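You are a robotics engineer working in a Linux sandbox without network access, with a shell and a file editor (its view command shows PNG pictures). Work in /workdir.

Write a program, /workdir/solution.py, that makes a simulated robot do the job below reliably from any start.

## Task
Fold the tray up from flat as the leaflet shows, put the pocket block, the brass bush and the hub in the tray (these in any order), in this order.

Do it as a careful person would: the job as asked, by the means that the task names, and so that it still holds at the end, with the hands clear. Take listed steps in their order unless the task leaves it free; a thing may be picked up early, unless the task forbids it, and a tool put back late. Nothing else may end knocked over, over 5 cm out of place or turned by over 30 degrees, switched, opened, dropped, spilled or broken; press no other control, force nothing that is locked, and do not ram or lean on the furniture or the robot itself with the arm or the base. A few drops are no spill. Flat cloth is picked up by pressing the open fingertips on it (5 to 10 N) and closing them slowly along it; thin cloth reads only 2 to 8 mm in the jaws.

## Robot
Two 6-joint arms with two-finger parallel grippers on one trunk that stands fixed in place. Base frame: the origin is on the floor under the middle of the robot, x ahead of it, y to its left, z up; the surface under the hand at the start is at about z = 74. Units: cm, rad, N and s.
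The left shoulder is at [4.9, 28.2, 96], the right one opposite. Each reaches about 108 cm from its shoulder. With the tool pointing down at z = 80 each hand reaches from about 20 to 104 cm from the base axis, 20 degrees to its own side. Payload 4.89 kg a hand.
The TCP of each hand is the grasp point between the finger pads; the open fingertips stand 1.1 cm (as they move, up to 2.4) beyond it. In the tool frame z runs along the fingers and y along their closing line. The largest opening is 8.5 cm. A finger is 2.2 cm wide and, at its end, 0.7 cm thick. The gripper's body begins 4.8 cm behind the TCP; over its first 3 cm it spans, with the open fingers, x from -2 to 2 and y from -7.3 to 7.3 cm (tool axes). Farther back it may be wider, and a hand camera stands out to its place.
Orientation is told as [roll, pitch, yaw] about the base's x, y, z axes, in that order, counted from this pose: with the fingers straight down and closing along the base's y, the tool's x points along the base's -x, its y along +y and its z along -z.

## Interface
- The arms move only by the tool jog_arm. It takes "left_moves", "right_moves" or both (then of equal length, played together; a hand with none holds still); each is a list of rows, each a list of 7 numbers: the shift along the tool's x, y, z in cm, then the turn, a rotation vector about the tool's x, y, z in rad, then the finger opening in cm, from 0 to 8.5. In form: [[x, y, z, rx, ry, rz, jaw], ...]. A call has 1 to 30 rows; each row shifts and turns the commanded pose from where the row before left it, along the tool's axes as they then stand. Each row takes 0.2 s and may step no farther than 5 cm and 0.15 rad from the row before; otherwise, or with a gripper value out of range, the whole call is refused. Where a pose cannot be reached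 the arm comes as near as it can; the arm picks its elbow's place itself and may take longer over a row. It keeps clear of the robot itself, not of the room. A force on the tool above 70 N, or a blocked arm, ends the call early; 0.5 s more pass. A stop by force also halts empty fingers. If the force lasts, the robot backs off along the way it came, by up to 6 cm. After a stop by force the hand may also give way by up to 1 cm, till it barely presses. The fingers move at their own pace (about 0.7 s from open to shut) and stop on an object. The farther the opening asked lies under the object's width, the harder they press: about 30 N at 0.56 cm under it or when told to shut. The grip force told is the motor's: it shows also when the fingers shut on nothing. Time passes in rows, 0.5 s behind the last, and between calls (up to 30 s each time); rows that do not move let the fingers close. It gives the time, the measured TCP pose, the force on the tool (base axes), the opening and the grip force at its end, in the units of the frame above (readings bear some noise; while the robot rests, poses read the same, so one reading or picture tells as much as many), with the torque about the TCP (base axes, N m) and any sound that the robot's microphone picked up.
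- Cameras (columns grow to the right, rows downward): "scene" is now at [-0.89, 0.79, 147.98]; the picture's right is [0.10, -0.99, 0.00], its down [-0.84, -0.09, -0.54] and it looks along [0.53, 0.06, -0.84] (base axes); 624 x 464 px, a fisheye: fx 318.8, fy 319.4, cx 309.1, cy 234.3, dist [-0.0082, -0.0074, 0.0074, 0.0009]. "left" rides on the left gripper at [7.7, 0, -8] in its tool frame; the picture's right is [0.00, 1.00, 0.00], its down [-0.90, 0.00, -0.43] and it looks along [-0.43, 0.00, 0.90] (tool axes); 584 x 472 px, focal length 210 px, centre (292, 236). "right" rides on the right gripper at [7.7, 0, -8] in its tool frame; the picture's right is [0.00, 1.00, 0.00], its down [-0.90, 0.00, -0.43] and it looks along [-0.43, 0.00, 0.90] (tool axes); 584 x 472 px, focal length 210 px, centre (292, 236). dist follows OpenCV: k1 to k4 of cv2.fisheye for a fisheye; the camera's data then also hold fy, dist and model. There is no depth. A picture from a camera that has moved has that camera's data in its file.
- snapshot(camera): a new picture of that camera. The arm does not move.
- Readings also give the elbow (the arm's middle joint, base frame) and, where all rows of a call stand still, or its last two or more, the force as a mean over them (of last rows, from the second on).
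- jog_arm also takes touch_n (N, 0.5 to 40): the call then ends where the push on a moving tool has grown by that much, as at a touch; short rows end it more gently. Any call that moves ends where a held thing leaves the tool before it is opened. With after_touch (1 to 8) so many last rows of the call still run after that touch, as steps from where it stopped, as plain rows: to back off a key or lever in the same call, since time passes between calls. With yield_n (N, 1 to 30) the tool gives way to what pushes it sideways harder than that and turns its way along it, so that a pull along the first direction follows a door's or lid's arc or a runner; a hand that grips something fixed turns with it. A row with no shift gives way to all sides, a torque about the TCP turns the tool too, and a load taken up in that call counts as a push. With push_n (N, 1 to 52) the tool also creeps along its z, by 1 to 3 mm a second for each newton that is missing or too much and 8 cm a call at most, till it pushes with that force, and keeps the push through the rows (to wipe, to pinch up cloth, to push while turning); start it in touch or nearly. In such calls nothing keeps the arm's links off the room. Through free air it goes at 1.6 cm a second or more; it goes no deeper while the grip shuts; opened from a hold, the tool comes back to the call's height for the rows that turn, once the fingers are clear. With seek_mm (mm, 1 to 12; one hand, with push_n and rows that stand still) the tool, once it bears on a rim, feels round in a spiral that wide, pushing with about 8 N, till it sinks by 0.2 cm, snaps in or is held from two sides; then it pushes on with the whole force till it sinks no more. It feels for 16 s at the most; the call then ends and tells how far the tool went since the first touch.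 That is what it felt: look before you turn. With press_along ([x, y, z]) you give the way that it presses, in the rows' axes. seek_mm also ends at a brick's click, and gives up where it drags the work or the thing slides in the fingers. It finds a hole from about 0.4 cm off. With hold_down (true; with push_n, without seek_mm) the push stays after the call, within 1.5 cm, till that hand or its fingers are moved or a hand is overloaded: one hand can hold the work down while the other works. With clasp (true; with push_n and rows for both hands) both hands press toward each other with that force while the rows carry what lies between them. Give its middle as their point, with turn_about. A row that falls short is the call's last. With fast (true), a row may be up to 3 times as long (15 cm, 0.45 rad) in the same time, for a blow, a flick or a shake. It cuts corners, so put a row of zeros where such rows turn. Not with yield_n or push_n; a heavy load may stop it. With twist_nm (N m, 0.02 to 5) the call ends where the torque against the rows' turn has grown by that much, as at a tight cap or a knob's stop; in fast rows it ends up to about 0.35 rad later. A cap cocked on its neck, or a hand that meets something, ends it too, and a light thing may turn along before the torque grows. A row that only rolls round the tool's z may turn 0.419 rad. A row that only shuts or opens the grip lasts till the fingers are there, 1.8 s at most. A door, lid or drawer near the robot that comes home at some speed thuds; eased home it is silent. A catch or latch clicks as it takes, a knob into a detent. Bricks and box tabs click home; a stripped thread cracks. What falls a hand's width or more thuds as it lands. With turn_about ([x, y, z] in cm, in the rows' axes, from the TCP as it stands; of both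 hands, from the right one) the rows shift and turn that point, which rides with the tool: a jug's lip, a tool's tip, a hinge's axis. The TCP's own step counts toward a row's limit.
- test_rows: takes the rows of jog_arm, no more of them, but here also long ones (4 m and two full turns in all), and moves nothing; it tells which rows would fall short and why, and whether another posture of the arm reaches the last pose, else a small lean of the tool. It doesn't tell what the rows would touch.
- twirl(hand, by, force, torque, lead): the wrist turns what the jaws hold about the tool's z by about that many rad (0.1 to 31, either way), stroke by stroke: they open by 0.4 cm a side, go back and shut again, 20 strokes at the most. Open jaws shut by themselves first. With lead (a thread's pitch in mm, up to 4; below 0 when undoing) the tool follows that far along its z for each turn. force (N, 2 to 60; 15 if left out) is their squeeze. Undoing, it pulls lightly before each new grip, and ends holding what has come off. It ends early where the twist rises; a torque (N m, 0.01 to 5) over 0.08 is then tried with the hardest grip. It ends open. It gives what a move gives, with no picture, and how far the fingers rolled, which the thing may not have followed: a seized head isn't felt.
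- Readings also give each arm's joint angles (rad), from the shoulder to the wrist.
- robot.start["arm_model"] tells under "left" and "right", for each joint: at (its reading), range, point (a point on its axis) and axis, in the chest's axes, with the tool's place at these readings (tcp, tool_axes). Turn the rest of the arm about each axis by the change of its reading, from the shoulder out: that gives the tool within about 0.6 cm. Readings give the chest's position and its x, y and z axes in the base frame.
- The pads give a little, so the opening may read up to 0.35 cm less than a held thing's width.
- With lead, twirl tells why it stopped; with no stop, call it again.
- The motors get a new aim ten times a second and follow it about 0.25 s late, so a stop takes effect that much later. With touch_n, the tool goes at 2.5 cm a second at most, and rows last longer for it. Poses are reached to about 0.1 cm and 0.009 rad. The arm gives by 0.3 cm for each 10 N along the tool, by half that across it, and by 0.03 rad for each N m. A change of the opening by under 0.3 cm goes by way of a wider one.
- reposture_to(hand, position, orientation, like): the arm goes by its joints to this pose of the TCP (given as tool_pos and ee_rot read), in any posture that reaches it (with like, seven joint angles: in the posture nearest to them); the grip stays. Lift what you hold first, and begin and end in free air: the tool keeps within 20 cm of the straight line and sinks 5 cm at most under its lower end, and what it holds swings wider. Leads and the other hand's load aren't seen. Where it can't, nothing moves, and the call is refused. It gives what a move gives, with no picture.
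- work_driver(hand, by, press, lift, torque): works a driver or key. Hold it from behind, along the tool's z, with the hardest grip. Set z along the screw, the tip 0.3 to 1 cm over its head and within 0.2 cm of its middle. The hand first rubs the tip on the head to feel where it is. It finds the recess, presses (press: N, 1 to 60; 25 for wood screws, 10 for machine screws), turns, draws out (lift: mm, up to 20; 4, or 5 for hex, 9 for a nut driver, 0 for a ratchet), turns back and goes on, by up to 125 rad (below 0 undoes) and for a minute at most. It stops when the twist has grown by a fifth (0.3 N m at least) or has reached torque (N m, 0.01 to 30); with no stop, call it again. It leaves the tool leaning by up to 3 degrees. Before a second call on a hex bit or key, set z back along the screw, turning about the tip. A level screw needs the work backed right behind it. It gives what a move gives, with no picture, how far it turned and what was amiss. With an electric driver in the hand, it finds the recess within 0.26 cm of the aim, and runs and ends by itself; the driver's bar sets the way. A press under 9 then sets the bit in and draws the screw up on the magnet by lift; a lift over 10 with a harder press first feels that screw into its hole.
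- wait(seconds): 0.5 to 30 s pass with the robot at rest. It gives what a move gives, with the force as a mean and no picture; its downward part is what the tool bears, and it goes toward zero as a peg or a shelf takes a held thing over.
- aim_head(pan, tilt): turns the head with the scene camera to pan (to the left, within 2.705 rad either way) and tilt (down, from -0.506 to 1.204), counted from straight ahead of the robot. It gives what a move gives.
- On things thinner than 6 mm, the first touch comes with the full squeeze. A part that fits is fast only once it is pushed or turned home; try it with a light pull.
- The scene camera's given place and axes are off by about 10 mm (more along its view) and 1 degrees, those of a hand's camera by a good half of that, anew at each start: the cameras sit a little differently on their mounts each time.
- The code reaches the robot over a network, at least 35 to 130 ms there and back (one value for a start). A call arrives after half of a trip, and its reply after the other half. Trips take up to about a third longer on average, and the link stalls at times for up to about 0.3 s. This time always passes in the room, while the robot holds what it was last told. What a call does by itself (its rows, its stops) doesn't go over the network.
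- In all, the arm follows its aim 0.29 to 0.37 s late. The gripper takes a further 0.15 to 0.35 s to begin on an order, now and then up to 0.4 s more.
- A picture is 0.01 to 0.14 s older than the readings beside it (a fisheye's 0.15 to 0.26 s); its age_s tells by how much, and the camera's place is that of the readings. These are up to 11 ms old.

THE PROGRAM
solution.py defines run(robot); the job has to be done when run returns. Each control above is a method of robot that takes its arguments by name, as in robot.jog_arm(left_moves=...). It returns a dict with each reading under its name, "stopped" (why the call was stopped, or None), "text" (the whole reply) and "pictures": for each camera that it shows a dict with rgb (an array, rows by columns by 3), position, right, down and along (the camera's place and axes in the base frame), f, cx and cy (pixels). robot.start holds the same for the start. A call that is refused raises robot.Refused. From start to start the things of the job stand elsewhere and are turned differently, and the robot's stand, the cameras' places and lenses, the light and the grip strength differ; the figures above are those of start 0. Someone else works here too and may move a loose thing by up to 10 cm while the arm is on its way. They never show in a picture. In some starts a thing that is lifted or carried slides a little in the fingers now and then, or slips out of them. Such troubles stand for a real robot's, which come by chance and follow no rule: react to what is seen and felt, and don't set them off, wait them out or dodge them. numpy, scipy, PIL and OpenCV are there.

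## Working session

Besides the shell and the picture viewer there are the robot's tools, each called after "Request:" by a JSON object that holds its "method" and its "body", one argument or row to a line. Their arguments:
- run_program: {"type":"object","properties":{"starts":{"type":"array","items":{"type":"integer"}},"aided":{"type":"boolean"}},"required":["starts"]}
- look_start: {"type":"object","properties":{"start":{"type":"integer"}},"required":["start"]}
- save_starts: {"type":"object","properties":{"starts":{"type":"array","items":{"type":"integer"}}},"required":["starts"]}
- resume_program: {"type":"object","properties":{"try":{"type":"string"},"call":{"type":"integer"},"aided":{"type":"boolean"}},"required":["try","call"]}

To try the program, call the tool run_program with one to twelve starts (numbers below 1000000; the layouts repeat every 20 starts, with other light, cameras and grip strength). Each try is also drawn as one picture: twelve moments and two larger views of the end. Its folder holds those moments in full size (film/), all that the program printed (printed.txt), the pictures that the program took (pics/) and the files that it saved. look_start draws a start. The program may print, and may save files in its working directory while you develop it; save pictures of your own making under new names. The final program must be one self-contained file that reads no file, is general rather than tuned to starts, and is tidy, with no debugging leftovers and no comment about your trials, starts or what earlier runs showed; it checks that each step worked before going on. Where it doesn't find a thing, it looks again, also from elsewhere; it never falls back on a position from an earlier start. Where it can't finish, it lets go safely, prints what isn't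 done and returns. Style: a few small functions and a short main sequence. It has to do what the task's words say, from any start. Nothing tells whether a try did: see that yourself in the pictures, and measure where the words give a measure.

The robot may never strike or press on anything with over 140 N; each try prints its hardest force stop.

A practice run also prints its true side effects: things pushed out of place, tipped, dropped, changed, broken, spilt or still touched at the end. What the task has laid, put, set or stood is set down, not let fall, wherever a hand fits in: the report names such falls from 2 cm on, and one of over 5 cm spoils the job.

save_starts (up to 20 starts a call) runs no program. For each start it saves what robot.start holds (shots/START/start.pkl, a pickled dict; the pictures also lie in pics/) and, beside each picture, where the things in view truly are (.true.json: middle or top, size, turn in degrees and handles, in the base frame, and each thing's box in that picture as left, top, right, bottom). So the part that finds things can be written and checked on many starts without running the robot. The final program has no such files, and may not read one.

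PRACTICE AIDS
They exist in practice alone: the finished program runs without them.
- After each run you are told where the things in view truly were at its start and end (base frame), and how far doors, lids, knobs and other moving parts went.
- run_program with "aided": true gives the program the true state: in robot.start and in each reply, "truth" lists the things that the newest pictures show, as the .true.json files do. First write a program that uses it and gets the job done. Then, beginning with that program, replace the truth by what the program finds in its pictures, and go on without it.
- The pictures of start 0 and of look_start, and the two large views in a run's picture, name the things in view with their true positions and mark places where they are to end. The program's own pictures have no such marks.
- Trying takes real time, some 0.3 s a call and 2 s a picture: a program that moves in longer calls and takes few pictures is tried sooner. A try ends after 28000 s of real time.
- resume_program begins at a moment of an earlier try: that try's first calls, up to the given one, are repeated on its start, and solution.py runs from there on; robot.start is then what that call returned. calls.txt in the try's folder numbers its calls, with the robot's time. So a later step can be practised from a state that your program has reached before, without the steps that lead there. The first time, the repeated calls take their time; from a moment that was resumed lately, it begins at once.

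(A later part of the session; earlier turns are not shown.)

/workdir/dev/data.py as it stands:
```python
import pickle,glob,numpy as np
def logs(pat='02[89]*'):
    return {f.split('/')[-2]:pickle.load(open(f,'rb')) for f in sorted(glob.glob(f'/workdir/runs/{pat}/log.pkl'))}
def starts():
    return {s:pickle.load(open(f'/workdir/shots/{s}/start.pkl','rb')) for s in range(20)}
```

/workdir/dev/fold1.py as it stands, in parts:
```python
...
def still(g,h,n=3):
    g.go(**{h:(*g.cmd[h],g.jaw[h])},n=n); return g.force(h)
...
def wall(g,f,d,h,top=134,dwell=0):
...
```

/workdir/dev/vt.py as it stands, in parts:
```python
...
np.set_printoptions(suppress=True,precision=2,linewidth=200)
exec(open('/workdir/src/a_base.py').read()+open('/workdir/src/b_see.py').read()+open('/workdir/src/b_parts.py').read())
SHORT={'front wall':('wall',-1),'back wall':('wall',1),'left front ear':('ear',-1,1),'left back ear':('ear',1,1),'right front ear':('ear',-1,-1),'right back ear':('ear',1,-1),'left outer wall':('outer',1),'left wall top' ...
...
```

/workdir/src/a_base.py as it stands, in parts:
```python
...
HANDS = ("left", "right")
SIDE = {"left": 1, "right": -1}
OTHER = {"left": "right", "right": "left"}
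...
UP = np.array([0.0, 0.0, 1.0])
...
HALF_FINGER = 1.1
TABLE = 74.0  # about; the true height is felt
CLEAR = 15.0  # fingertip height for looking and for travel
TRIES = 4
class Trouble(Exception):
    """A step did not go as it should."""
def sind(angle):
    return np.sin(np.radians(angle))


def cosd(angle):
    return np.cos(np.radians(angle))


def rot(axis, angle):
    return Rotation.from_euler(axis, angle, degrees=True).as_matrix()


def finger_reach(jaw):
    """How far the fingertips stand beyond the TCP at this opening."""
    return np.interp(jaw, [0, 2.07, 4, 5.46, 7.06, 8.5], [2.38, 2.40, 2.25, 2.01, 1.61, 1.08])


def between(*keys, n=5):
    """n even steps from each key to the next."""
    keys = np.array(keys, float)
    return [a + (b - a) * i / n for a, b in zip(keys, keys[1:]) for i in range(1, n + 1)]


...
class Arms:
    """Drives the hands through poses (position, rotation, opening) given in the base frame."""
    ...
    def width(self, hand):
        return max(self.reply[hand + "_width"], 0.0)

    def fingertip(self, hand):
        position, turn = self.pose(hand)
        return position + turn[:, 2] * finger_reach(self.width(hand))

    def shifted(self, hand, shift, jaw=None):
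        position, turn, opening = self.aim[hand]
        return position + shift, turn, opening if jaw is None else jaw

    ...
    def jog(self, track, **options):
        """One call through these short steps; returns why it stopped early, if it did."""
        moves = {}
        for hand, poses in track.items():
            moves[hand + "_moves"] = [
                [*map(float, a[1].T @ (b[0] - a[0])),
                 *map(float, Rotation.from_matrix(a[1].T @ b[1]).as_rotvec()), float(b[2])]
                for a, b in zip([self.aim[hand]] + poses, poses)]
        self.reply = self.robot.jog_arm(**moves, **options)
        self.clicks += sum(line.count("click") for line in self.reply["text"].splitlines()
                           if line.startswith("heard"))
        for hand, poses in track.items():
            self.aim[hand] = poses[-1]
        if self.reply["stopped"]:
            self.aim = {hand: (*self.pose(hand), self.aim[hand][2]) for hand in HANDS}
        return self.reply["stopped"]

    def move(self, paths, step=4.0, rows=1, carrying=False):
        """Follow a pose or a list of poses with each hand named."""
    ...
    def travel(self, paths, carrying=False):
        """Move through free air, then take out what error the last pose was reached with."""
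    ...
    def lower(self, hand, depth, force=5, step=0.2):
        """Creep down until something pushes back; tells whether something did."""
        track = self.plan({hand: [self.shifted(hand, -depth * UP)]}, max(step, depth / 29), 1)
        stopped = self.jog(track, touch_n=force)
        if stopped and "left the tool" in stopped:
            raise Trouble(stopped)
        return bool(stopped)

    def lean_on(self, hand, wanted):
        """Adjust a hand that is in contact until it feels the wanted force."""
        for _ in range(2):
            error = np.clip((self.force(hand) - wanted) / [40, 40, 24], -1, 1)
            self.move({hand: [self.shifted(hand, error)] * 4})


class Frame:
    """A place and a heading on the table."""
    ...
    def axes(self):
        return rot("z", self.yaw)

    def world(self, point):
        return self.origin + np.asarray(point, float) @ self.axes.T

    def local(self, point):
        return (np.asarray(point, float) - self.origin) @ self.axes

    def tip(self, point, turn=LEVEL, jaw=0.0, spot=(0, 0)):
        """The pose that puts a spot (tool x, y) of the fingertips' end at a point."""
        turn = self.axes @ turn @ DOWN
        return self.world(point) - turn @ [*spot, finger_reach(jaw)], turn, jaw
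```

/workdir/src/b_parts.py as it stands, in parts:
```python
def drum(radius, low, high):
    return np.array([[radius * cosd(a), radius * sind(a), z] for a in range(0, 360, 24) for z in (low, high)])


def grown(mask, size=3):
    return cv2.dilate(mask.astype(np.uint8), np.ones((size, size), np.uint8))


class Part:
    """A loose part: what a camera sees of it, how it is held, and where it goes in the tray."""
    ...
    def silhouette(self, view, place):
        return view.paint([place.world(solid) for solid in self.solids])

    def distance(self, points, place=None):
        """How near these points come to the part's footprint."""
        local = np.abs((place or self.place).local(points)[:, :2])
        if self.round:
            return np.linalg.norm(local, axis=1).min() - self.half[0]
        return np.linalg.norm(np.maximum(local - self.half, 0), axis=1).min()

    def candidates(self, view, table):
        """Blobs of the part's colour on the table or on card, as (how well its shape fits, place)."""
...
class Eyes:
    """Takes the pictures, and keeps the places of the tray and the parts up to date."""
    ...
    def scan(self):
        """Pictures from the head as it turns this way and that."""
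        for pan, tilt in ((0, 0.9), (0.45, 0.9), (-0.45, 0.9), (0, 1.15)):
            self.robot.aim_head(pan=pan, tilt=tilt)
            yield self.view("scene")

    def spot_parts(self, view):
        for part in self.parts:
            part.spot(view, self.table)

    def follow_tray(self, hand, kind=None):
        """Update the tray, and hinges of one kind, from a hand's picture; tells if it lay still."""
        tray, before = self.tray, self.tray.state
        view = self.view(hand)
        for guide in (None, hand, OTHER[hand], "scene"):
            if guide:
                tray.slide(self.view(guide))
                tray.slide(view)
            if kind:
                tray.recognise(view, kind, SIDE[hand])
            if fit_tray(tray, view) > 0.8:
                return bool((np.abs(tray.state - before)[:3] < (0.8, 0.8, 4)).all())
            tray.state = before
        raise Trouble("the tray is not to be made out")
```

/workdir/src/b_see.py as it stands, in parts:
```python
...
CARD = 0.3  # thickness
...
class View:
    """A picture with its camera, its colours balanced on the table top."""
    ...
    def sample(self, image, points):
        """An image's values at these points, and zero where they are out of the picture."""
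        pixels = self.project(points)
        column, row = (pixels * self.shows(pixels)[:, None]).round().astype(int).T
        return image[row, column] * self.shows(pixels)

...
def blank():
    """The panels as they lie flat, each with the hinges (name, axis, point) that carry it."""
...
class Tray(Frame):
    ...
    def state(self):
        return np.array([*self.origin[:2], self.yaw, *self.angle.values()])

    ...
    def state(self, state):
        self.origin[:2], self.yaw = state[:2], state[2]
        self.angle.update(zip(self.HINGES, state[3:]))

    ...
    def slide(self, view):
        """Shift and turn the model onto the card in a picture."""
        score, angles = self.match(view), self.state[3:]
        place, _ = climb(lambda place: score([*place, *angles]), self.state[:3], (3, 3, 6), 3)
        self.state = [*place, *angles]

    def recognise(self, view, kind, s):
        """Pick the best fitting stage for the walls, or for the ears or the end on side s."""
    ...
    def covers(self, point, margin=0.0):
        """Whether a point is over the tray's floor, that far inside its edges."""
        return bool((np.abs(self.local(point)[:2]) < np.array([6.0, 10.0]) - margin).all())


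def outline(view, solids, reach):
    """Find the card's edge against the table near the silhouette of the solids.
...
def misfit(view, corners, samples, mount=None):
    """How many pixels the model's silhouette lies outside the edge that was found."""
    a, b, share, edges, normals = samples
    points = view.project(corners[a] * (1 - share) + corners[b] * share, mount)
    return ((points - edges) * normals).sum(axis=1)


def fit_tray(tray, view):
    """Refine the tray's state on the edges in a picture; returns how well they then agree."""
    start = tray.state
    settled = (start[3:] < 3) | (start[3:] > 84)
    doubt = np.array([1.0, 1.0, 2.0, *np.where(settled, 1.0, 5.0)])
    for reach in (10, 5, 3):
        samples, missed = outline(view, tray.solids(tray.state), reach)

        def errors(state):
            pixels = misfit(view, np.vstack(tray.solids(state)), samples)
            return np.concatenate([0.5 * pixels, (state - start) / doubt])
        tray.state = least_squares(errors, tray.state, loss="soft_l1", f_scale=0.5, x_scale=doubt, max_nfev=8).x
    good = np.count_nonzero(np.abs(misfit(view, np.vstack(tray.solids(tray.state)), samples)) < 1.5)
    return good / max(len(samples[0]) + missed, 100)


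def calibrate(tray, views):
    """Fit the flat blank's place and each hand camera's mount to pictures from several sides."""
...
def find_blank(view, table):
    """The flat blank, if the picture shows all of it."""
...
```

```bash
cd /workdir; python - <<'E'
p='src/b_parts.py'; s=open(p).read()
a=s.index('    def follow_tray')
s=s[:a]+'''    def follow_tray(self, hand, kind=None):
        """Update the tray, and hinges of one kind, from a hand's picture; tells if it lay still."""
        tray, before = self.tray, self.tray.state
        for guides in ([], [hand], [OTHER[hand], hand], ["scene", hand]):
            for guide in guides:
                tray.slide(self.view(guide))
            view = self.view(hand)
            if kind:
                tray.recognise(view, kind, SIDE[hand])
            if fit_tray(tray, view) > 0.8:
                self.spot_parts(view)
                return bool((np.abs(tray.state - before)[:3] < (0.8, 0.8, 4)).all())
            tray.state = before
        raise Trouble("the tray cannot be made out")
'''
open(p,'w').write(s)
p='src/a_base.py'; s=open(p).read()
s=s.replace('''        self.reply = self.robot.jog_arm(**moves, **options)
''','''        try:
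            self.reply = self.robot.jog_arm(**moves, **options)
        except self.robot.Refused as refusal:
            raise Trouble(str(refusal)) from refusal
''')
open(p,'w').write(s)
p='src/b_see.py'; s=open(p).read()
s=s.replace('''    good = np.count_nonzero(np.abs(misfit(view, np.vstack(tray.solids(tray.state)), samples)) < 1.5)
    return good / max(len(samples[0]) + missed, 100)
''','''    return agreement(tray, view)
''').replace("        samples, missed = outline(view, tray.solids(tray.state), reach)\n","        samples, _ = outline(view, tray.solids(tray.state), reach)\n")
s=s.replace('''def fit_tray(''','''def agreement(tray, view):
    """The share of the tray's visible outline that lies where the picture shows it."""
    solids = tray.solids(tray.state)
    samples, missed = outline(view, solids, 3)
    good = np.count_nonzero(np.abs(misfit(view, np.vstack(solids), samples)) < 1.8)
    return good / max(len(samples[0]) + missed, 80)


def fit_tray(''')
open(p,'w').write(s)
E
cat > src/c_fold.py <<'E'


# ---------------------------------------------------------------- folding moves

def crosswise(hand):
    """The tool turned to close across the tray, its camera toward the hand's own end."""
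    return rot("z", -90 * SIDE[hand])


def post(tray, hand):
    """Where a hand waits and looks down on its half of the tray."""
    return tray.tip([3, 12 * SIDE[hand], CLEAR])


def parked(tray, hand):
    """Where a hand is out of the other's way and out of the head's view of the tray."""
    return Frame([50, tray.origin[1] + 36 * SIDE[hand], tray.origin[2]], 0).tip([0, 0, 22], jaw=8.5)


def rise(arms, tray, hand):
    """Lift a hand straight out of the work, first opening it if it pinches something."""
    if 0.4 < arms.width(hand) < 4 and arms.aim[hand][2] < 4:
        arms.move({hand: arms.shifted(hand, 0, 4.5)}, rows=5)
    lift = CLEAR - 3 - tray.local(arms.fingertip(hand))[2]
    if lift > 0:
        arms.move({hand: [arms.shifted(hand, UP * min(lift, 2.5)), arms.shifted(hand, UP * lift)]}, rows=2)


def withdraw(arms, tray, *hands):
    for hand in hands:
        rise(arms, tray, hand)
    arms.travel({hand: post(tray, hand) for hand in hands})


def hold_floor(arms, eyes, hand, spot, brace=(0, 0), load=30):
    """Pin the floor to the table with shut fingers that lean out of the other hand's way."""
    tray = eyes.tray

    def at(z):
        return tray.tip([*spot, z], rot("x", -28 * SIDE[hand]), spot=(0, 0.5 * SIDE[hand]))
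    arms.travel({hand: at(9)})
    if not eyes.follow_tray(OTHER[hand]):
        raise Trouble("the tray was moved")
    arms.travel({hand: at(1.5)})
    arms.move({hand: at(-0.5)}, rows=5)
    arms.lean_on(hand, tray.axes @ [-brace[0], -brace[1], load])
    if not eyes.follow_tray(OTHER[hand]):
        raise Trouble("the tray was moved")


def hold_ears(arms, eyes, hand):
    """Press lightly on the two folded ears at the hand's end, which stands both walls upright."""
    def at(jaw, z):
        return eyes.tray.tip([0, 10.7 * SIDE[hand], z], crosswise(hand), jaw)
    arms.travel({hand: at(8.5, 9)})
    if not eyes.follow_tray(OTHER[hand]):
        raise Trouble("the tray was moved")
    arms.travel({hand: at(8.5, 6.2)})
    arms.move({hand: [at(8.5, 5.2), at(7.8, 4.95), at(7.1, 4.7), at(6.4, 4.45), at(5.8, 4.35)]}, rows=3)
    arms.move({hand: at(6.5, 4.5)}, rows=4)
    if not eyes.follow_tray(OTHER[hand]):
        raise Trouble("the tray was moved")


def prise(arms, hand, at, outward, length, push, angle):
    """Lift a flat panel by friction on its edge; it stays up far enough for a fingertip.

    at(u, z) is the pose with the finger's face u outside the hinge and its tip at height z.
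    """
    skim = 0.07  # a fingertip that drags on the table chatters
    arms.travel({hand: [at(length + 0.7, z) for z in (11, 1.0)]})
    for force in (push, push + 1, push + 2):
        arms.travel({hand: at(length + 0.7, 0.2)})
        u = length - force / 35
        arms.move({hand: [at(length + 0.5, skim), at(length + 0.1, skim), at(u, skim)]}, rows=3)
        u += np.clip((arms.force(hand) @ outward - force) / 28, -0.4, 0.4)
        arms.move({hand: at(u, skim)}, rows=2)
        arms.move({hand: [at(u * cosd(a), (u + 0.15) * sind(a)) for a in np.linspace(0, angle, 6)[1:]]})
        bearing = arms.force(hand) @ (outward * cosd(angle) + UP * sind(angle))
        back = [at(length * cosd(a) + 0.5, length * sind(a)) for a in (angle - 8, angle - 20)]
        arms.move({hand: back + [at(length + 0.5, 1.5), at(length + 0.45, 0.65)]})
        if bearing > 1.5:
            return


def fold_wall(arms, tray, hand, d):
    """Fold the front (d = -1) or back (d = 1) wall far past upright, as it springs back."""
    def at(u, z, y=0):
        return tray.tip([d * (6.17 + u), y * SIDE[hand], z], spot=(HALF_FINGER * d, 0))

    def behind(angle, y):
        return at(3.9 * cosd(angle), 3.9 * sind(angle), y)

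    if tray.angle["wall", d] < 15:
        prise(arms, hand, at, d * tray.axes[:, 0], 5.05, 15, 50)
    else:
        arms.travel({hand: [at(5.7, 11), at(5.7, 0.65)]})
    arms.move({hand: [at(5.05 * cosd(a) + 0.15 * sind(a) - 0.25, 5.05 * sind(a) - 1.1)
                      for a in range(20, 86, 5)]})
    arms.move({hand: [behind(a, np.interp(a, [90, 115], [0, 6])) for a in np.linspace(90, 134, 12)]})
    arms.robot.wait(seconds=10)
    arms.move({hand: [behind(a, 6) for a in range(134, 59, -10)] + [at(2.5, 9, 6)]})


def fold_ear(arms, tray, hand, d):
    """Sweep the front or back ear at the hand's end into the tray, again well past square."""
    s = SIDE[hand]

    def behind(angle, z=1.5):
        along = np.array([-d * sind(angle), s * cosd(angle)])
        ahead = np.array([-d * cosd(angle), -s * sind(angle)])
        finger = 0.15 + np.abs(ahead) @ [HALF_FINGER, 0.65]
        return tray.tip([*([6.6 * d, 10.5 * s] + 4 * along - finger * ahead), z])

    arms.travel({hand: [tray.tip([10 * d, 14.3 * s, z]) for z in (8, 1.5)]})
    arms.move({hand: [behind(a) for a in np.linspace(-10, 150, 24)]}, step=0.9)
    arms.robot.wait(seconds=10)
    arms.move({hand: [behind(a) for a in np.linspace(150, 55, 10)] + [behind(55, 8)]})


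def on_flap(outer, top, inner, r, off=0.15):
    """The point (outward from the floor's end, up) at r along the end flap's inner wall.

    outer and top are the angles of the first two hinges, inner is the inner wall's own slope,
    and off is the distance from its middle toward the side that fingers push on.
    """
    return np.array([5.1 * cosd(outer) + 0.65 * cosd(outer + top) + r * cosd(inner) + off * sind(inner),
                     5.1 * sind(outer) + 0.65 * sind(outer + top) + r * sind(inner) - off * cosd(inner) + 0.15])


def stand_flap(arms, tray, hand):
    """Raise the end flap against the ears; let go, it stays about half way up."""
    s = SIDE[hand]

    def at(u, z):
        return tray.tip([0, s * (16.6 + u), z], crosswise(hand), spot=(-HALF_FINGER, 0))

    def under(outer, top, inner):
        u, z = (on_flap(outer, top, inner, 4.8) - [0.15, 1.2] if inner < 90
                else on_flap(outer, top, inner, 3.6, 0.05))
        return at(u - 5.75, z)

    if tray.angle["inner", s] + 2 * tray.angle["outer", s] < 15:
        prise(arms, hand, at, s * tray.axes[:, 1], 4.9, 13, 58)
    else:
        arms.travel({hand: [at(5.7, 11), at(5.7, 0.65)]})
    keys = [(0, 0, 24), (8, 5, 52), (45, 5, 90), (90, 8, 133)]
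    arms.move({hand: [under(*key) for key in between(*keys)]}, rows=2)
    arms.robot.wait(seconds=10)
    arms.move({hand: [under(*key) for key in between(keys[3], keys[2])] + [at(0, 8)]})


def crease_flap(arms, tray, hand):
    """Roll the flap over the ears, pressing close to its top strip so that this hinge gives."""
    s = SIDE[hand]

    def at(point, lean=0):
        turn = rot("x", -s * lean) @ crosswise(hand)
        return tray.tip([0, s * (10.85 + point[0]), point[1]], turn, spot=(-HALF_FINGER, 0))

    def on(outer, top, inner, lean=0, push=0):
        return at(on_flap(outer, top, inner, 1.2, 0.15 - push), lean)

    keys = [(40, 3, 65, 30, 0), (65, 5, 93, 15, 0), (90, 8, 124, 0, 0.1),
            (90, 25, 150, 0, 0.35), (90, 50, 180, 0, 0.4)]
    arms.travel({hand: [at([9.5, 13]), at([9.5, 7], 15), at([7.5, 6], 30)]})
    arms.move({hand: [on(*key) for key in [keys[0]] + between(*keys)]})
    for top, depth, lean in ((70, 0.5, 0), (90, 0.7, 0), (100, 0.7, -10)):
        arms.move({hand: at(on_flap(90, top, 180 - lean, 1.2) - [0, depth], lean)}, rows=4)
    arms.robot.wait(seconds=3)
    arms.move({hand: [on(89, 90, 200), on(80, 65, 175), on(60, 50, 145), at([3, 9])]}, rows=2)


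def tuck_flap(arms, tray, hand):
    """Hook the inner wall down with one finger, pinch it to the outer wall and dip its tabs."""
    s = SIDE[hand]

    def at(u, z, jaw):
        return tray.tip([0, s * (10.85 + u), z], jaw=jaw, spot=(0, -s * jaw / 2))

    keys = [(40, 50, 115), (55, 55, 140), (85, 80, 200)]
    arms.travel({hand: at(2, 11, 6.5)})
    arms.move({hand: [at(*on_flap(*key, 3.4), 6.5) for key in [keys[0]] + between(*keys)]})
    u, z = on_flap(90, 80, 203, 3.4)
    arms.move({hand: [at(u, z, jaw) for jaw in (5.8, 5.0, 0.2 - u)]}, rows=2)
    for u, z in ((-3.45, 3.5), (-2.95, 2.8), (-2.9, 1.7), (-2.9, 0.7),
                 (-2.3, 0.8), (-1.7, 0.9), (-1.2, 0.95), (-0.7, 0.95)):
        arms.move({hand: at(u, z, 0.15 - u)}, rows=3)
    arms.move({hand: arms.shifted(hand, 0, 0.0)}, rows=4)
    arms.move({hand: arms.shifted(hand, 0, 0.75)}, rows=4)
    arms.move({hand: arms.shifted(hand, -0.9 * UP)}, rows=5)
    arms.move({hand: [arms.shifted(hand, 0.4 * UP, 1.3), arms.shifted(hand, 0.9 * UP, 4.0),
                      arms.shifted(hand, 9 * UP, 4.0)]}, rows=4)


def seat_flap(arms, tray, hand):
    """Press the end wall's top to drive its tabs into the slots; returns how high it then stands."""
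    def at(z):
        return tray.tip([0, 10.3 * SIDE[hand], z], crosswise(hand))
    arms.travel({hand: [at(9), at(6.2)]})
    arms.move({hand: [at(z) for z in (5.2, 4.9, 4.6, 4.3, 4.0)]}, rows=3)
    height = tray.local(arms.fingertip(hand))[2] if arms.force(hand)[2] > 20 else np.inf
    arms.move({hand: at(9)}, rows=3)
    return height
E
cat > src/d_carry.py <<'E'


# ---------------------------------------------------------------- carrying

CARRY = 7.5  # height of a part's foot on its way over the tray's wall
WORK_AREA = np.array(  # points within a finger's margin of the blank and of where fingers come down beside it
    [[x, y, 0] for x in np.arange(-4.6, 4.7, 1.15) for y in np.arange(-20.5, 21, 1)]
    + [[x, y, 0] for x in np.linspace(-10.3, 10.3, 21) for y in np.arange(-14.5, 15, 1)]
    + [[s * x, s * y, 0] for s in (-1, 1) for x, y in ((12, 0), (13.6, 0), (0, 22.4), (0, 24))])


def upright(origin, yaw):
    """A frame with this heading or the opposite one, whichever keeps the wrist untwisted."""
    return Frame(origin, (yaw + 90) % 180 - 90)


def gripping(part, place, height, jaw=0.0):
    """The pose that holds a part with its foot this high over a place."""
    return *place.tip([0, 0, height + part.grip], jaw=part.width)[:2], jaw


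def holds(arms, hand):
    return arms.aim[hand][2] == 0 and arms.width(hand) > 1.5


def grip_place(eyes, part):
    """The part's place, turned so that the jaws have room beside it."""
    if not part.round:
        return upright(part.place.origin, part.place.yaw)

    def room(place):
        fingers = place.world([[x, y, 0] for x in (-1.1, 1.1) for y in (-3.5, -2, 2, 3.5)])
        walls = np.abs((np.abs(eyes.tray.local(fingers)[:, :2]) - [6.2, 10.6]).max(axis=1)).min()
        others = [other.distance(fingers) for other in eyes.parts if other is not part and other.place]
        return min(walls, 2.5, *others)
    return max((upright(part.place.origin, eyes.tray.yaw + turn) for turn in (0, 90, 45, -45)), key=room)


def search(arms, eyes, part):
    """Look for a part with the head, then with each hand from several places."""
    tray = eyes.tray
    arms.travel({hand: parked(tray, hand) for hand in HANDS})
    if any(part.spot(view, eyes.table) for view in eyes.scan()):
        return
    for least in (0.78, 0.6):
        for hand in HANDS:
            for x, y in ((50, 36), (58, 22), (58, 4), (42, 12)):
                lookout = Frame([x, tray.origin[1] + y * SIDE[hand], eyes.table], 0)
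                arms.travel({hand: lookout.tip([0, 0, 20], jaw=8.5)})
                found = part.spot(eyes.view(hand), eyes.table, least)
                if found:
                    break
            arms.travel({hand: parked(tray, hand)})
            if found:
                return
    raise Trouble(f"the {part.name} is nowhere to be seen")


def hover(arms, eyes, part, hand):
    """Come down over a part in stages, following it by eye; returns where to grip it."""
    height = 11.0
    for _ in range(3 * TRIES):
        place = grip_place(eyes, part)
        arms.travel({hand: gripping(part, place, height, 8.5)})
        if not part.spot(eyes.view(hand), eyes.table, least=0.6):
            part.place = None
            raise Trouble(f"the {part.name} is no longer where it was")
        if np.linalg.norm(part.place.origin - place.origin) > 1.5:
            rise(arms, eyes.tray, hand)
            height = 11.0
        elif height > 6:
            height = 6.0
        else:
            return grip_place(eyes, part)
    raise Trouble(f"the {part.name} does not lie still")


def pick_up(arms, eyes, part):
    """Take a part with the nearer hand and lift it; returns that hand."""
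    if part.place is None:
        search(arms, eyes, part)
    hand = min(HANDS, key=lambda hand: np.linalg.norm(part.place.origin - arms.base[hand]))
    arms.travel({OTHER[hand]: parked(eyes.tray, OTHER[hand])})
    place = hover(arms, eyes, part, hand)
    arms.travel({hand: gripping(part, place, 5.5, part.width + 2.2)})
    if arms.lower(hand, 5.5, force=8, step=0.5) and arms.fingertip(hand)[2] > eyes.table + part.grip + 1:
        raise Trouble(f"the fingers met something on their way to the {part.name}")
    arms.move({hand: arms.shifted(hand, 0, 0.0)}, rows=7)
    if not holds(arms, hand):
        raise Trouble(f"the fingers missed the {part.name}")
    part.place = place
    arms.move({hand: [gripping(part, place, height) for height in (1, CARRY)]}, rows=3, carrying=True)
    if not holds(arms, hand):
        raise Trouble(f"the {part.name} slipped out")
    return hand


def set_down(arms, hand, part, place, tray):
    """Lower a held part onto a place until it bears, then let go and rise."""
    arms.travel({hand: gripping(part, place, CARRY)}, carrying=True)
    touched = arms.lower(hand, CARRY - 1.8, force=6, step=0.5) or arms.lower(hand, 2.6, force=4)
    if not holds(arms, hand):
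        raise Trouble(f"the {part.name} slipped out")
    if not touched or arms.fingertip(hand)[2] > place.origin[2] + part.grip + 2:
        raise Trouble(f"the {part.name} did not come to rest where it should")
    arms.move({hand: arms.shifted(hand, 0, arms.width(hand) + 1.6)}, rows=5)
    part.place = Frame([*place.origin[:2], tray.origin[2]], place.yaw)
    arms.move({hand: [arms.shifted(hand, height * UP) for height in (3, 11)]}, rows=3)


def carry(arms, eyes, part, destination):
    """Move a part to destination(hand); if that fails with the part in hand, put it back."""
    hand = pick_up(arms, eyes, part)
    try:
        set_down(arms, hand, part, destination(hand), eyes.tray)
    except Trouble:
        if holds(arms, hand):
            rise_to = eyes.table + part.grip + CARRY - arms.fingertip(hand)[2]
            arms.move({hand: arms.shifted(hand, rise_to * UP)}, carrying=True)
            set_down(arms, hand, part, part.place, eyes.tray)
        raise
    return hand


def free_spot(eyes, part, hand):
    """Bare table near a part and clear of the folding."""
    view, work = eyes.view(hand), eyes.tray.world(WORK_AREA)
    bare = view.table | (grown(part.silhouette(view, part.place), 9) > 0)
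    around = np.vstack([drum(share * (part.half.max() + 2), 0, 0) for share in (0.3, 0.65, 1)])
    for radius in (4, 6, 9, 12):
        for shift in drum(radius, 0, 0)[::2]:
            place = Frame(part.place.origin + shift, part.place.yaw)
            if part.distance(work, place) > 3.2 and view.sample(bare, place.world(around)).all():
                return place
    raise Trouble(f"there is no room to move the {part.name} aside")


def make_room(arms, eyes):
    """Move aside any part that lies where the fingers or the card have to pass."""
    for part in eyes.parts:
        if part.place and part.distance(eyes.tray.world(WORK_AREA)) < 1.5:
            carry(arms, eyes, part, lambda hand: free_spot(eyes, part, hand))
            withdraw(arms, eyes.tray, *HANDS)
E
cat > src/e_main.py <<'E'


# ---------------------------------------------------------------- the steps; each tells if it worked

def survey(arms, eyes):
    """Find the blank, feel the table's height and calibrate the hand cameras on the blank."""
    for view in eyes.scan():
        eyes.spot_parts(view)
        tray = find_blank(view, eyes.table)
        if tray:
            break
    else:
        arms.travel({hand: parked(Frame([0, 0, eyes.table], 0), hand) for hand in HANDS})
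        return False
    eyes.tray = tray
    withdraw(arms, tray, *HANDS)
    tray.slide(eyes.view("left"))
    hand = "left" if tray.origin[1] > 0 else "right"
    arms.travel({OTHER[hand]: tray.tip([0, -22 * SIDE[hand], CLEAR])})
    arms.travel({hand: [tray.tip([0, 3 * SIDE[hand], z]) for z in (CLEAR, 4)]})
    touched = arms.lower(hand, 2.5, step=0.5) or arms.lower(hand, 4)
    contact = arms.fingertip(hand)
    withdraw(arms, tray, hand)
    if touched:
        eyes.table = tray.origin[2] = contact[2] - CARD
    views = []
    for turned in (True, False):
        arms.travel({hand: tray.tip([0, 12 * SIDE[hand], CLEAR], crosswise(hand)) if turned else post(tray, hand)
                     for hand in HANDS})
        views += [(hand, eyes.view(hand)) for hand in HANDS]
    tray.slide(views[-1][1])
    mounts = calibrate(tray, views)
    if not (touched and tray.covers(contact) and min(agreement(tray, view) for _, view in views) > 0.8):
        eyes.table = TABLE
        arms.travel({hand: parked(tray, hand) for hand in HANDS})
        return False
    eyes.mounts = mounts
    for _, view in views:
        eyes.spot_parts(view)
    return True


def review(arms, eyes, hand, kind):
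    """Take both hands away, the working one first, and see how the card stays."""
    withdraw(arms, eyes.tray, hand)
    withdraw(arms, eyes.tray, OTHER[hand])
    eyes.follow_tray(hand, kind)


def raise_wall(arms, eyes, d):
    tray = eyes.tray
    hand = "left" if d * tray.yaw > 0 else "right"
    eyes.follow_tray(hand, "wall")
    if tray.angle["wall", d] < 70:
        make_room(arms, eyes)
        hold_floor(arms, eyes, OTHER[hand], (-3 * d, -SIDE[hand]), brace=(6 * d, 0))
        fold_wall(arms, tray, hand, d)
        review(arms, eyes, hand, "wall")
    return tray.angle["wall", d] >= 70


def turn_in_ears(arms, eyes, hand):
    tray, s = eyes.tray, SIDE[hand]

    def open_ears():
        return [d for d in (-1, 1) if tray.angle["ear", d, s] < 70]
    eyes.follow_tray(hand, "ear")
    if open_ears():
        make_room(arms, eyes)
        hold_floor(arms, eyes, OTHER[hand], (0, -2.5 * s), load=20)
        for d in open_ears():
            fold_ear(arms, tray, hand, d)
        review(arms, eyes, hand, "ear")
    return not open_ears()


def raise_end(arms, eyes, hand):
    tray, s = eyes.tray, SIDE[hand]
    eyes.follow_tray(hand, "end")
    if tray.angle["outer", s] < 38:
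        make_room(arms, eyes)
        hold_floor(arms, eyes, OTHER[hand], (0, -2.5 * s), brace=(0, 4 * s))
        stand_flap(arms, tray, hand)
        review(arms, eyes, hand, "end")
    return tray.angle["outer", s] >= 38


def lock_end(arms, eyes, hand):
    tray, s = eyes.tray, SIDE[hand]
    if not raise_end(arms, eyes, hand):
        return False
    if tray.angle["outer", -s] > 80:
        hold_floor(arms, eyes, OTHER[hand], (0, -2.5 * s), brace=(0, 4 * s))
    else:
        hold_ears(arms, eyes, OTHER[hand])
    if tray.angle["top", s] < 40:
        crease_flap(arms, tray, hand)
        withdraw(arms, tray, hand)
        eyes.follow_tray(hand, "end")
        if tray.angle["top", s] < 40:
            return False
    arms.clicks = 0
    tuck_flap(arms, tray, hand)
    withdraw(arms, tray, hand)
    eyes.follow_tray(hand, "end")
    if tray.angle["outer", s] < 80:
        return False
    height = seat_flap(arms, tray, hand)
    review(arms, eyes, hand, "end")
    return (arms.clicks >= 2 or height < 5.42) and tray.angle["outer", s] > 80


def stow(arms, eyes, part):
    tray = eyes.tray

    def berth(hand):
        for _ in range(TRIES):
            arms.travel({hand: gripping(part, Frame(tray.world([*part.berth, CARD]), tray.yaw), CARRY)},
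                        carrying=True)
            if eyes.follow_tray(hand):
                return Frame(tray.world([*part.berth, CARD]), tray.yaw)
        raise Trouble("the tray does not lie still")
    hand = carry(arms, eyes, part, berth)
    arms.travel({hand: tray.tip([3, part.berth[1], CLEAR], jaw=8.5)})
    return part.spot(eyes.view(hand), eyes.table, least=0.6) and tray.covers(part.place.origin, margin=1.2)


def let_go(arms, eyes):
    """Set down whatever a hand still holds and lift both hands out of the work."""
    for hand in HANDS:
        if holds(arms, hand):
            arms.lower(hand, max(arms.fingertip(hand)[2] - eyes.table, 0.5))
            arms.move({hand: arms.shifted(hand, 0, min(arms.width(hand) + 1.6, 8.5))}, rows=5)
    for hand in sorted(HANDS, key=lambda hand: -arms.fingertip(hand)[2]):
        rise(arms, Frame([0, 0, eyes.table], 0), hand)


def persist(arms, eyes, name, step, *what):
    """Repeat a step until it has worked, drawing back after each mishap."""
    for attempt in range(TRIES):
        try:
            if attempt and step is not survey:
                withdraw(arms, eyes.tray, *HANDS)
            if step(arms, eyes, *what):
                return True
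            print(f"{name}: not done yet")
        except Trouble as trouble:
            print(f"{name}: {trouble}")
        let_go(arms, eyes)
    return False


def run(robot):
    arms, eyes = Arms(robot), Eyes(robot)
    steps = [("find the blank", survey),
             ("fold up the front wall", raise_wall, -1), ("fold up the back wall", raise_wall, 1),
             *((f"turn in the {hand} ears", turn_in_ears, hand) for hand in HANDS),
             *((f"roll over and lock the {hand} end", lock_end, hand) for hand in HANDS),
             *((f"put the {part.name} in the tray", stow, part) for part in eyes.parts)]
    try:
        while steps and persist(arms, eyes, *steps[0]):
            steps.pop(0)
        if eyes.tray:
            arms.travel({hand: parked(eyes.tray, hand) for hand in HANDS})
    except Trouble as trouble:
        print(f"The hands could not draw back: {trouble}")
    print("Not done: " + "; ".join(step[0] for step in steps) if steps else "The tray is folded and filled.")
E
cat > src/z_log.py <<'E'


import pickle, sys, traceback
SHORT={'front wall':('wall',-1),'back wall':('wall',1),'left front ear':('ear',-1,1),'left back ear':('ear',1,1),'right front ear':('ear',-1,-1),'right back ear':('ear',1,-1),'left outer wall':('outer',1),'left wall top':('top',1),'left inner wall':('inner',1),'right outer wall':('outer',-1),'right wall top':('top',-1),'right inner wall':('inner',-1)}
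LOG=[]; G={'n':0}; TRACE=open('trace.txt','w')
def fm(v,d): return ' '.join(f'{x:.{d}f}' for x in v)
def say(*a): print(*a,file=TRACE)
def who(): return '/'.join(f.name for f in traceback.extract_stack()[:-2] if f.filename==who.__code__.co_filename and f.name not in('run','persist','move','jog','<lambda>','<genexpr>','<listcomp>','travel','_w'))[-42:]
def things(r):
    tr=r.get('truth',[]); return {t['name']:t for t in (tr if isinstance(tr,list) else tr['things'])}
_jog=Arms.jog
def jog(self,track,**o):
    cmd={h:track[h][-1] if h in track else self.aim[h] for h in HANDS}; c0=self.clicks
    s=_jog(self,track,**o); G['n']+=1
    f=G['eyes'].tray or Frame([0,0,74],0)
    out=f"{G['n']:3d} {self.reply['time']:.0f}s {who()}"
    for h in HANDS:
        F=self.force(h)
        if h in track or np.linalg.norm(F)>3:
            out+=f" |{h[0].upper() if h in track else h[0]} c {fm(f.local(cmd[h][0]+cmd[h][1][:,2]*finger_reach(self.width(h))),2)} t {fm(f.local(self.fingertip(h)),2)} F {fm(F@f.axes,0)} w {self.width(h):.2f}/{self.reply[h+'_gripper_force']:.0f}"
    L=[l for l in self.reply['text'].split('\n') if not l.startswith(('left_','right_','time','chest','head','stopped','truth')) and 'joints allow' not in l]
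    say(out,('STOP '+s[:110]) if s else '',' '.join(L)[:150])
    return s
Arms.jog=jog
def view(self,camera):
    G['eyes']=self; G['n']+=1
    r=self.robot.snapshot(camera=camera); T=things(r); G['T']=T
    LOG.append(dict(n=G['n'],tag=who(),cam=camera,pic=r['pictures'][camera],truth=T,mount=self.mounts.get(camera,np.zeros(6)),state=self.tray and self.tray.state,table=self.table))
    return View(r['pictures'][camera],self.table,self.mounts.get(camera,np.zeros(6)))
Eyes.view=view
_fit=fit_tray
def fit_tray(tray,view):
    q=_fit(tray,view); T=G['T']; t=T.get('tray'); a=tray.angle
    out=f"{G['n']:3d} SEE {who()} q {q:.2f} at {fm(tray.state[:3],1)}"
    if t: out+=f" err {fm(tray.origin[:2]-t['centre'][:2],2)} "+' '.join(f"{v[0][0]}{''.join('+' if x>0 else '-' for x in w[1:])}={a[w]:.0f}/{T['tray '+k]['now']:.0f}" for k,v in SHORT.items() if 'tray '+k in T for w in [v if t['yaw']<0 else (v[0],*[-x for x in v[1:]])] if max(abs(a[w]),T['tray '+k]['now'])>3)
    else: out+=' '+fm(tray.state[3:],0)
    say(out); return q
_spot=Part.spot
def spot(self,view,table,least=0.78):
    ok=_spot(self,view,table,least); t=G['T'].get(self.name)
    if least<0.78 or (ok and t and np.linalg.norm(self.place.origin[:2]-t['centre'][:2])>1):
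        say(f"{G['n']:3d} PART {self.name} {ok} fits {fm(sorted([c[0] for c in self.candidates(view,table)])[::-1][:3],2)}",self.place and fm(self.place.origin[:2],1),t and self.place and f"err {fm(self.place.origin[:2]-t['centre'][:2],2)} yaw {(self.place.yaw-t['yaw']+90)%180-90:.0f} z {t['centre'][2]} tilt {t.get('tilt')}")
    return ok
Part.spot=spot
_run=run
def run(robot):
    for name in ('wait','aim_head'):
        def _w(f=getattr(robot,name),**k): G['n']+=1; return f(**k)
        try: setattr(robot,name,_w)
        except Exception: pass
    try: _run(robot)
    finally:
        say('table',G['eyes'].table,G['eyes'].mounts); TRACE.close(); pickle.dump(LOG,open('log.pkl','wb'))
E
cat > dev/build.sh <<'E'
#!/bin/bash
cd /workdir/src; cat a_base.py b_see.py b_parts.py c_fold.py d_carry.py e_main.py "$@" > ../solution.py; python -m py_compile ../solution.py && wc -l ../solution.py; python -m pyflakes ../solution.py 2>/dev/null
E
chmod +x dev/build.sh; dev/build.sh z_log.py; python dev/v2.py '029_start10' 2>&1 | tail -3
```

```text
1181 ../solution.py
    tr.recognise(v,s); q=fit_tray(tr,v); T=true_state(e['truth'])
    ~~~~~~~~~~~~^^^^^
TypeError: Tray.recognise() missing 1 required positional argument: 's'
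```

```bash
cd /workdir; cat > dev/v3.py <<'E'
exec(open('/workdir/dev/vt.py').read())
KIND=dict(wall='wall',ears='ear',stood='end',creased='end',tucked='end',seated='end')
rng=np.random.default_rng(1)
for run,log in logs(sys.argv[1]).items():
    v=View(log[0]['pic'],74); tr=find_blank(v,74); print(run)
    views=[(e['cam'],View(e['pic'],74)) for e in log if e['tag'] in ('v1','v2')]
    m=calibrate(tr,views); print(' cal',[round(agreement(tr,v),2) for _,v in views])
    for e in log:
        if e['tag'] in ('scene','v1','v2','v3','end'): continue
        v=View(e['pic'],74,m[e['cam']]); s=SIDE[e['cam']]
        if e['tag'] in KIND: tr.recognise(v,KIND[e['tag']],s)
        q=fit_tray(tr,v); good=tr.state; out=''
        for r in (1.5,3,6,10,10):
            a=rng.uniform(0,360); st=good.copy(); st[:3]+=[r*cosd(a),r*sind(a),rng.uniform(-2.5,2.5)*r]; tr.state=st
            q0=fit_tray(tr,v); e0=np.abs(tr.state-good)[:2].max(); tr.state=st
            tr.slide(v); q1=fit_tray(tr,v); e1=np.abs(tr.state-good)[:2].max()
            out+=f' | {q0:.2f}/{e0:.1f} {q1:.2f}/{e1:.1f}'
        tr.state=good; print(f"  {e['tag']:8s}{q:.2f}",out)
E
python dev/v3.py 029_start10
```

```text
029_start10
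 cal [np.float64(1.0), np.float64(1.0), np.float64(0.91), np.float64(0.91)]
  held    0.98  | 0.98/0.0 0.98/0.0 | 0.35/0.5 0.98/0.0 | 0.68/1.0 0.98/0.0 | 0.37/4.2 0.98/0.0 | 0.11/9.3 0.98/0.0
  wall    0.99  | 0.99/0.0 0.99/0.0 | 0.84/0.3 0.99/0.0 | 0.72/2.2 0.96/0.0 | 0.00/7.5 0.85/0.7 | 0.11/9.2 0.79/1.4
  held    0.98  | 0.98/0.0 0.98/0.0 | 0.39/0.2 0.98/0.0 | 0.03/5.3 0.98/0.0 | 0.00/9.7 0.98/0.0 | 0.03/7.0 0.99/0.0
  wall    0.98  | 0.98/0.0 0.98/0.0 | 0.39/0.5 0.98/0.0 | 0.01/4.7 0.98/0.0 | 0.00/9.7 0.98/0.0 | 0.07/9.6 0.98/0.0
  held    0.99  | 0.74/0.1 0.98/0.0 | 0.11/2.5 0.98/0.0 | 0.73/3.0 0.73/3.0 | 0.00/10.0 0.98/0.0 | 0.00/8.5 0.93/0.2
  ears    0.99  | 0.99/0.0 0.99/0.0 | 0.18/1.7 0.99/0.0 | 0.02/5.5 0.99/0.0 | 0.38/10.8 0.61/4.1 | 0.21/8.0 0.62/5.0
  held    0.99  | 0.99/0.0 0.99/0.0 | 0.11/2.4 0.99/0.0 | 0.49/5.1 0.99/0.0 | 0.01/9.1 0.88/0.4 | 0.06/8.8 0.15/12.4
  ears    1.00  | 1.00/0.0 1.00/0.0 | 0.34/1.9 1.00/0.0 | 0.02/4.3 1.00/0.0 | 0.00/8.9 1.00/0.0 | 0.31/8.3 0.36/4.6
  held    0.99  | 0.98/0.0 0.99/0.0 | 0.98/0.0 0.99/0.0 | 0.38/6.5 0.57/4.1 | 0.42/8.5 0.57/5.4 | 0.03/7.2 0.87/0.2
  stood   0.96  | 0.96/0.0 0.96/0.0 | 0.97/0.0 0.96/0.0 | 0.04/7.2 0.96/0.0 | 0.02/8.0 0.55/3.1 | 0.06/7.5 0.96/0.0
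  steady  0.62  | 0.62/0.0 0.95/0.0 | 0.61/2.4 0.94/0.0 | 0.20/5.2 0.95/0.0 | 0.06/9.5 0.94/0.0 | 0.01/9.4 0.94/0.0
  creased 0.72  | 1.00/0.0 1.00/0.0 | 0.43/2.8 1.00/0.0 | 0.01/5.0 1.00/0.0 | 0.00/7.1 1.00/0.1 | 0.00/8.6 0.63/2.7
  tucked  0.63  | 0.63/0.0 1.00/0.0 | 0.28/2.5 1.00/0.0 | 0.00/5.7 1.00/0.0 | 0.01/8.0 0.99/0.0 | 0.19/3.5 1.00/0.0
  seated  0.65  | 0.65/0.0 1.00/0.0 | 0.30/2.0 1.00/0.0 | 0.26/5.3 1.00/0.0 | 0.03/6.4 0.99/0.1 | 0.00/9.3 0.54/6.6
  held    0.69  | 0.53/0.9 1.00/0.0 | 0.74/0.3 1.00/0.0 | 0.00/6.0 1.00/0.0 | 0.14/9.4 1.00/0.0 | 0.00/9.9 1.00/0.0
  stood   0.65  | 0.97/0.0 0.97/0.0 | 0.55/2.9 0.97/0.0 | 0.00/4.6 0.97/0.0 | 0.00/9.2 0.97/0.0 | 0.00/9.9 0.97/0.0
  creased 0.74  | 0.74/0.0 1.00/0.0 | 0.41/2.2 1.00/0.0 | 0.00/5.9 1.00/0.0 | 0.12/7.8 1.00/0.0 | 0.00/9.5 1.00/0.0
  tucked  0.67  | 0.67/0.0 0.99/0.2 | 0.40/1.5 1.00/0.0 | 0.00/4.4 1.00/0.0 | 0.01/9.9 0.98/0.1 | 0.01/9.7 1.00/0.0
  seated  0.71  | 0.71/0.0 1.00/0.0 | 0.43/2.1 1.00/0.0 | 0.00/5.8 1.00/0.0 | 0.01/9.9 0.74/1.3 | 0.31/8.0 1.00/0.0
```

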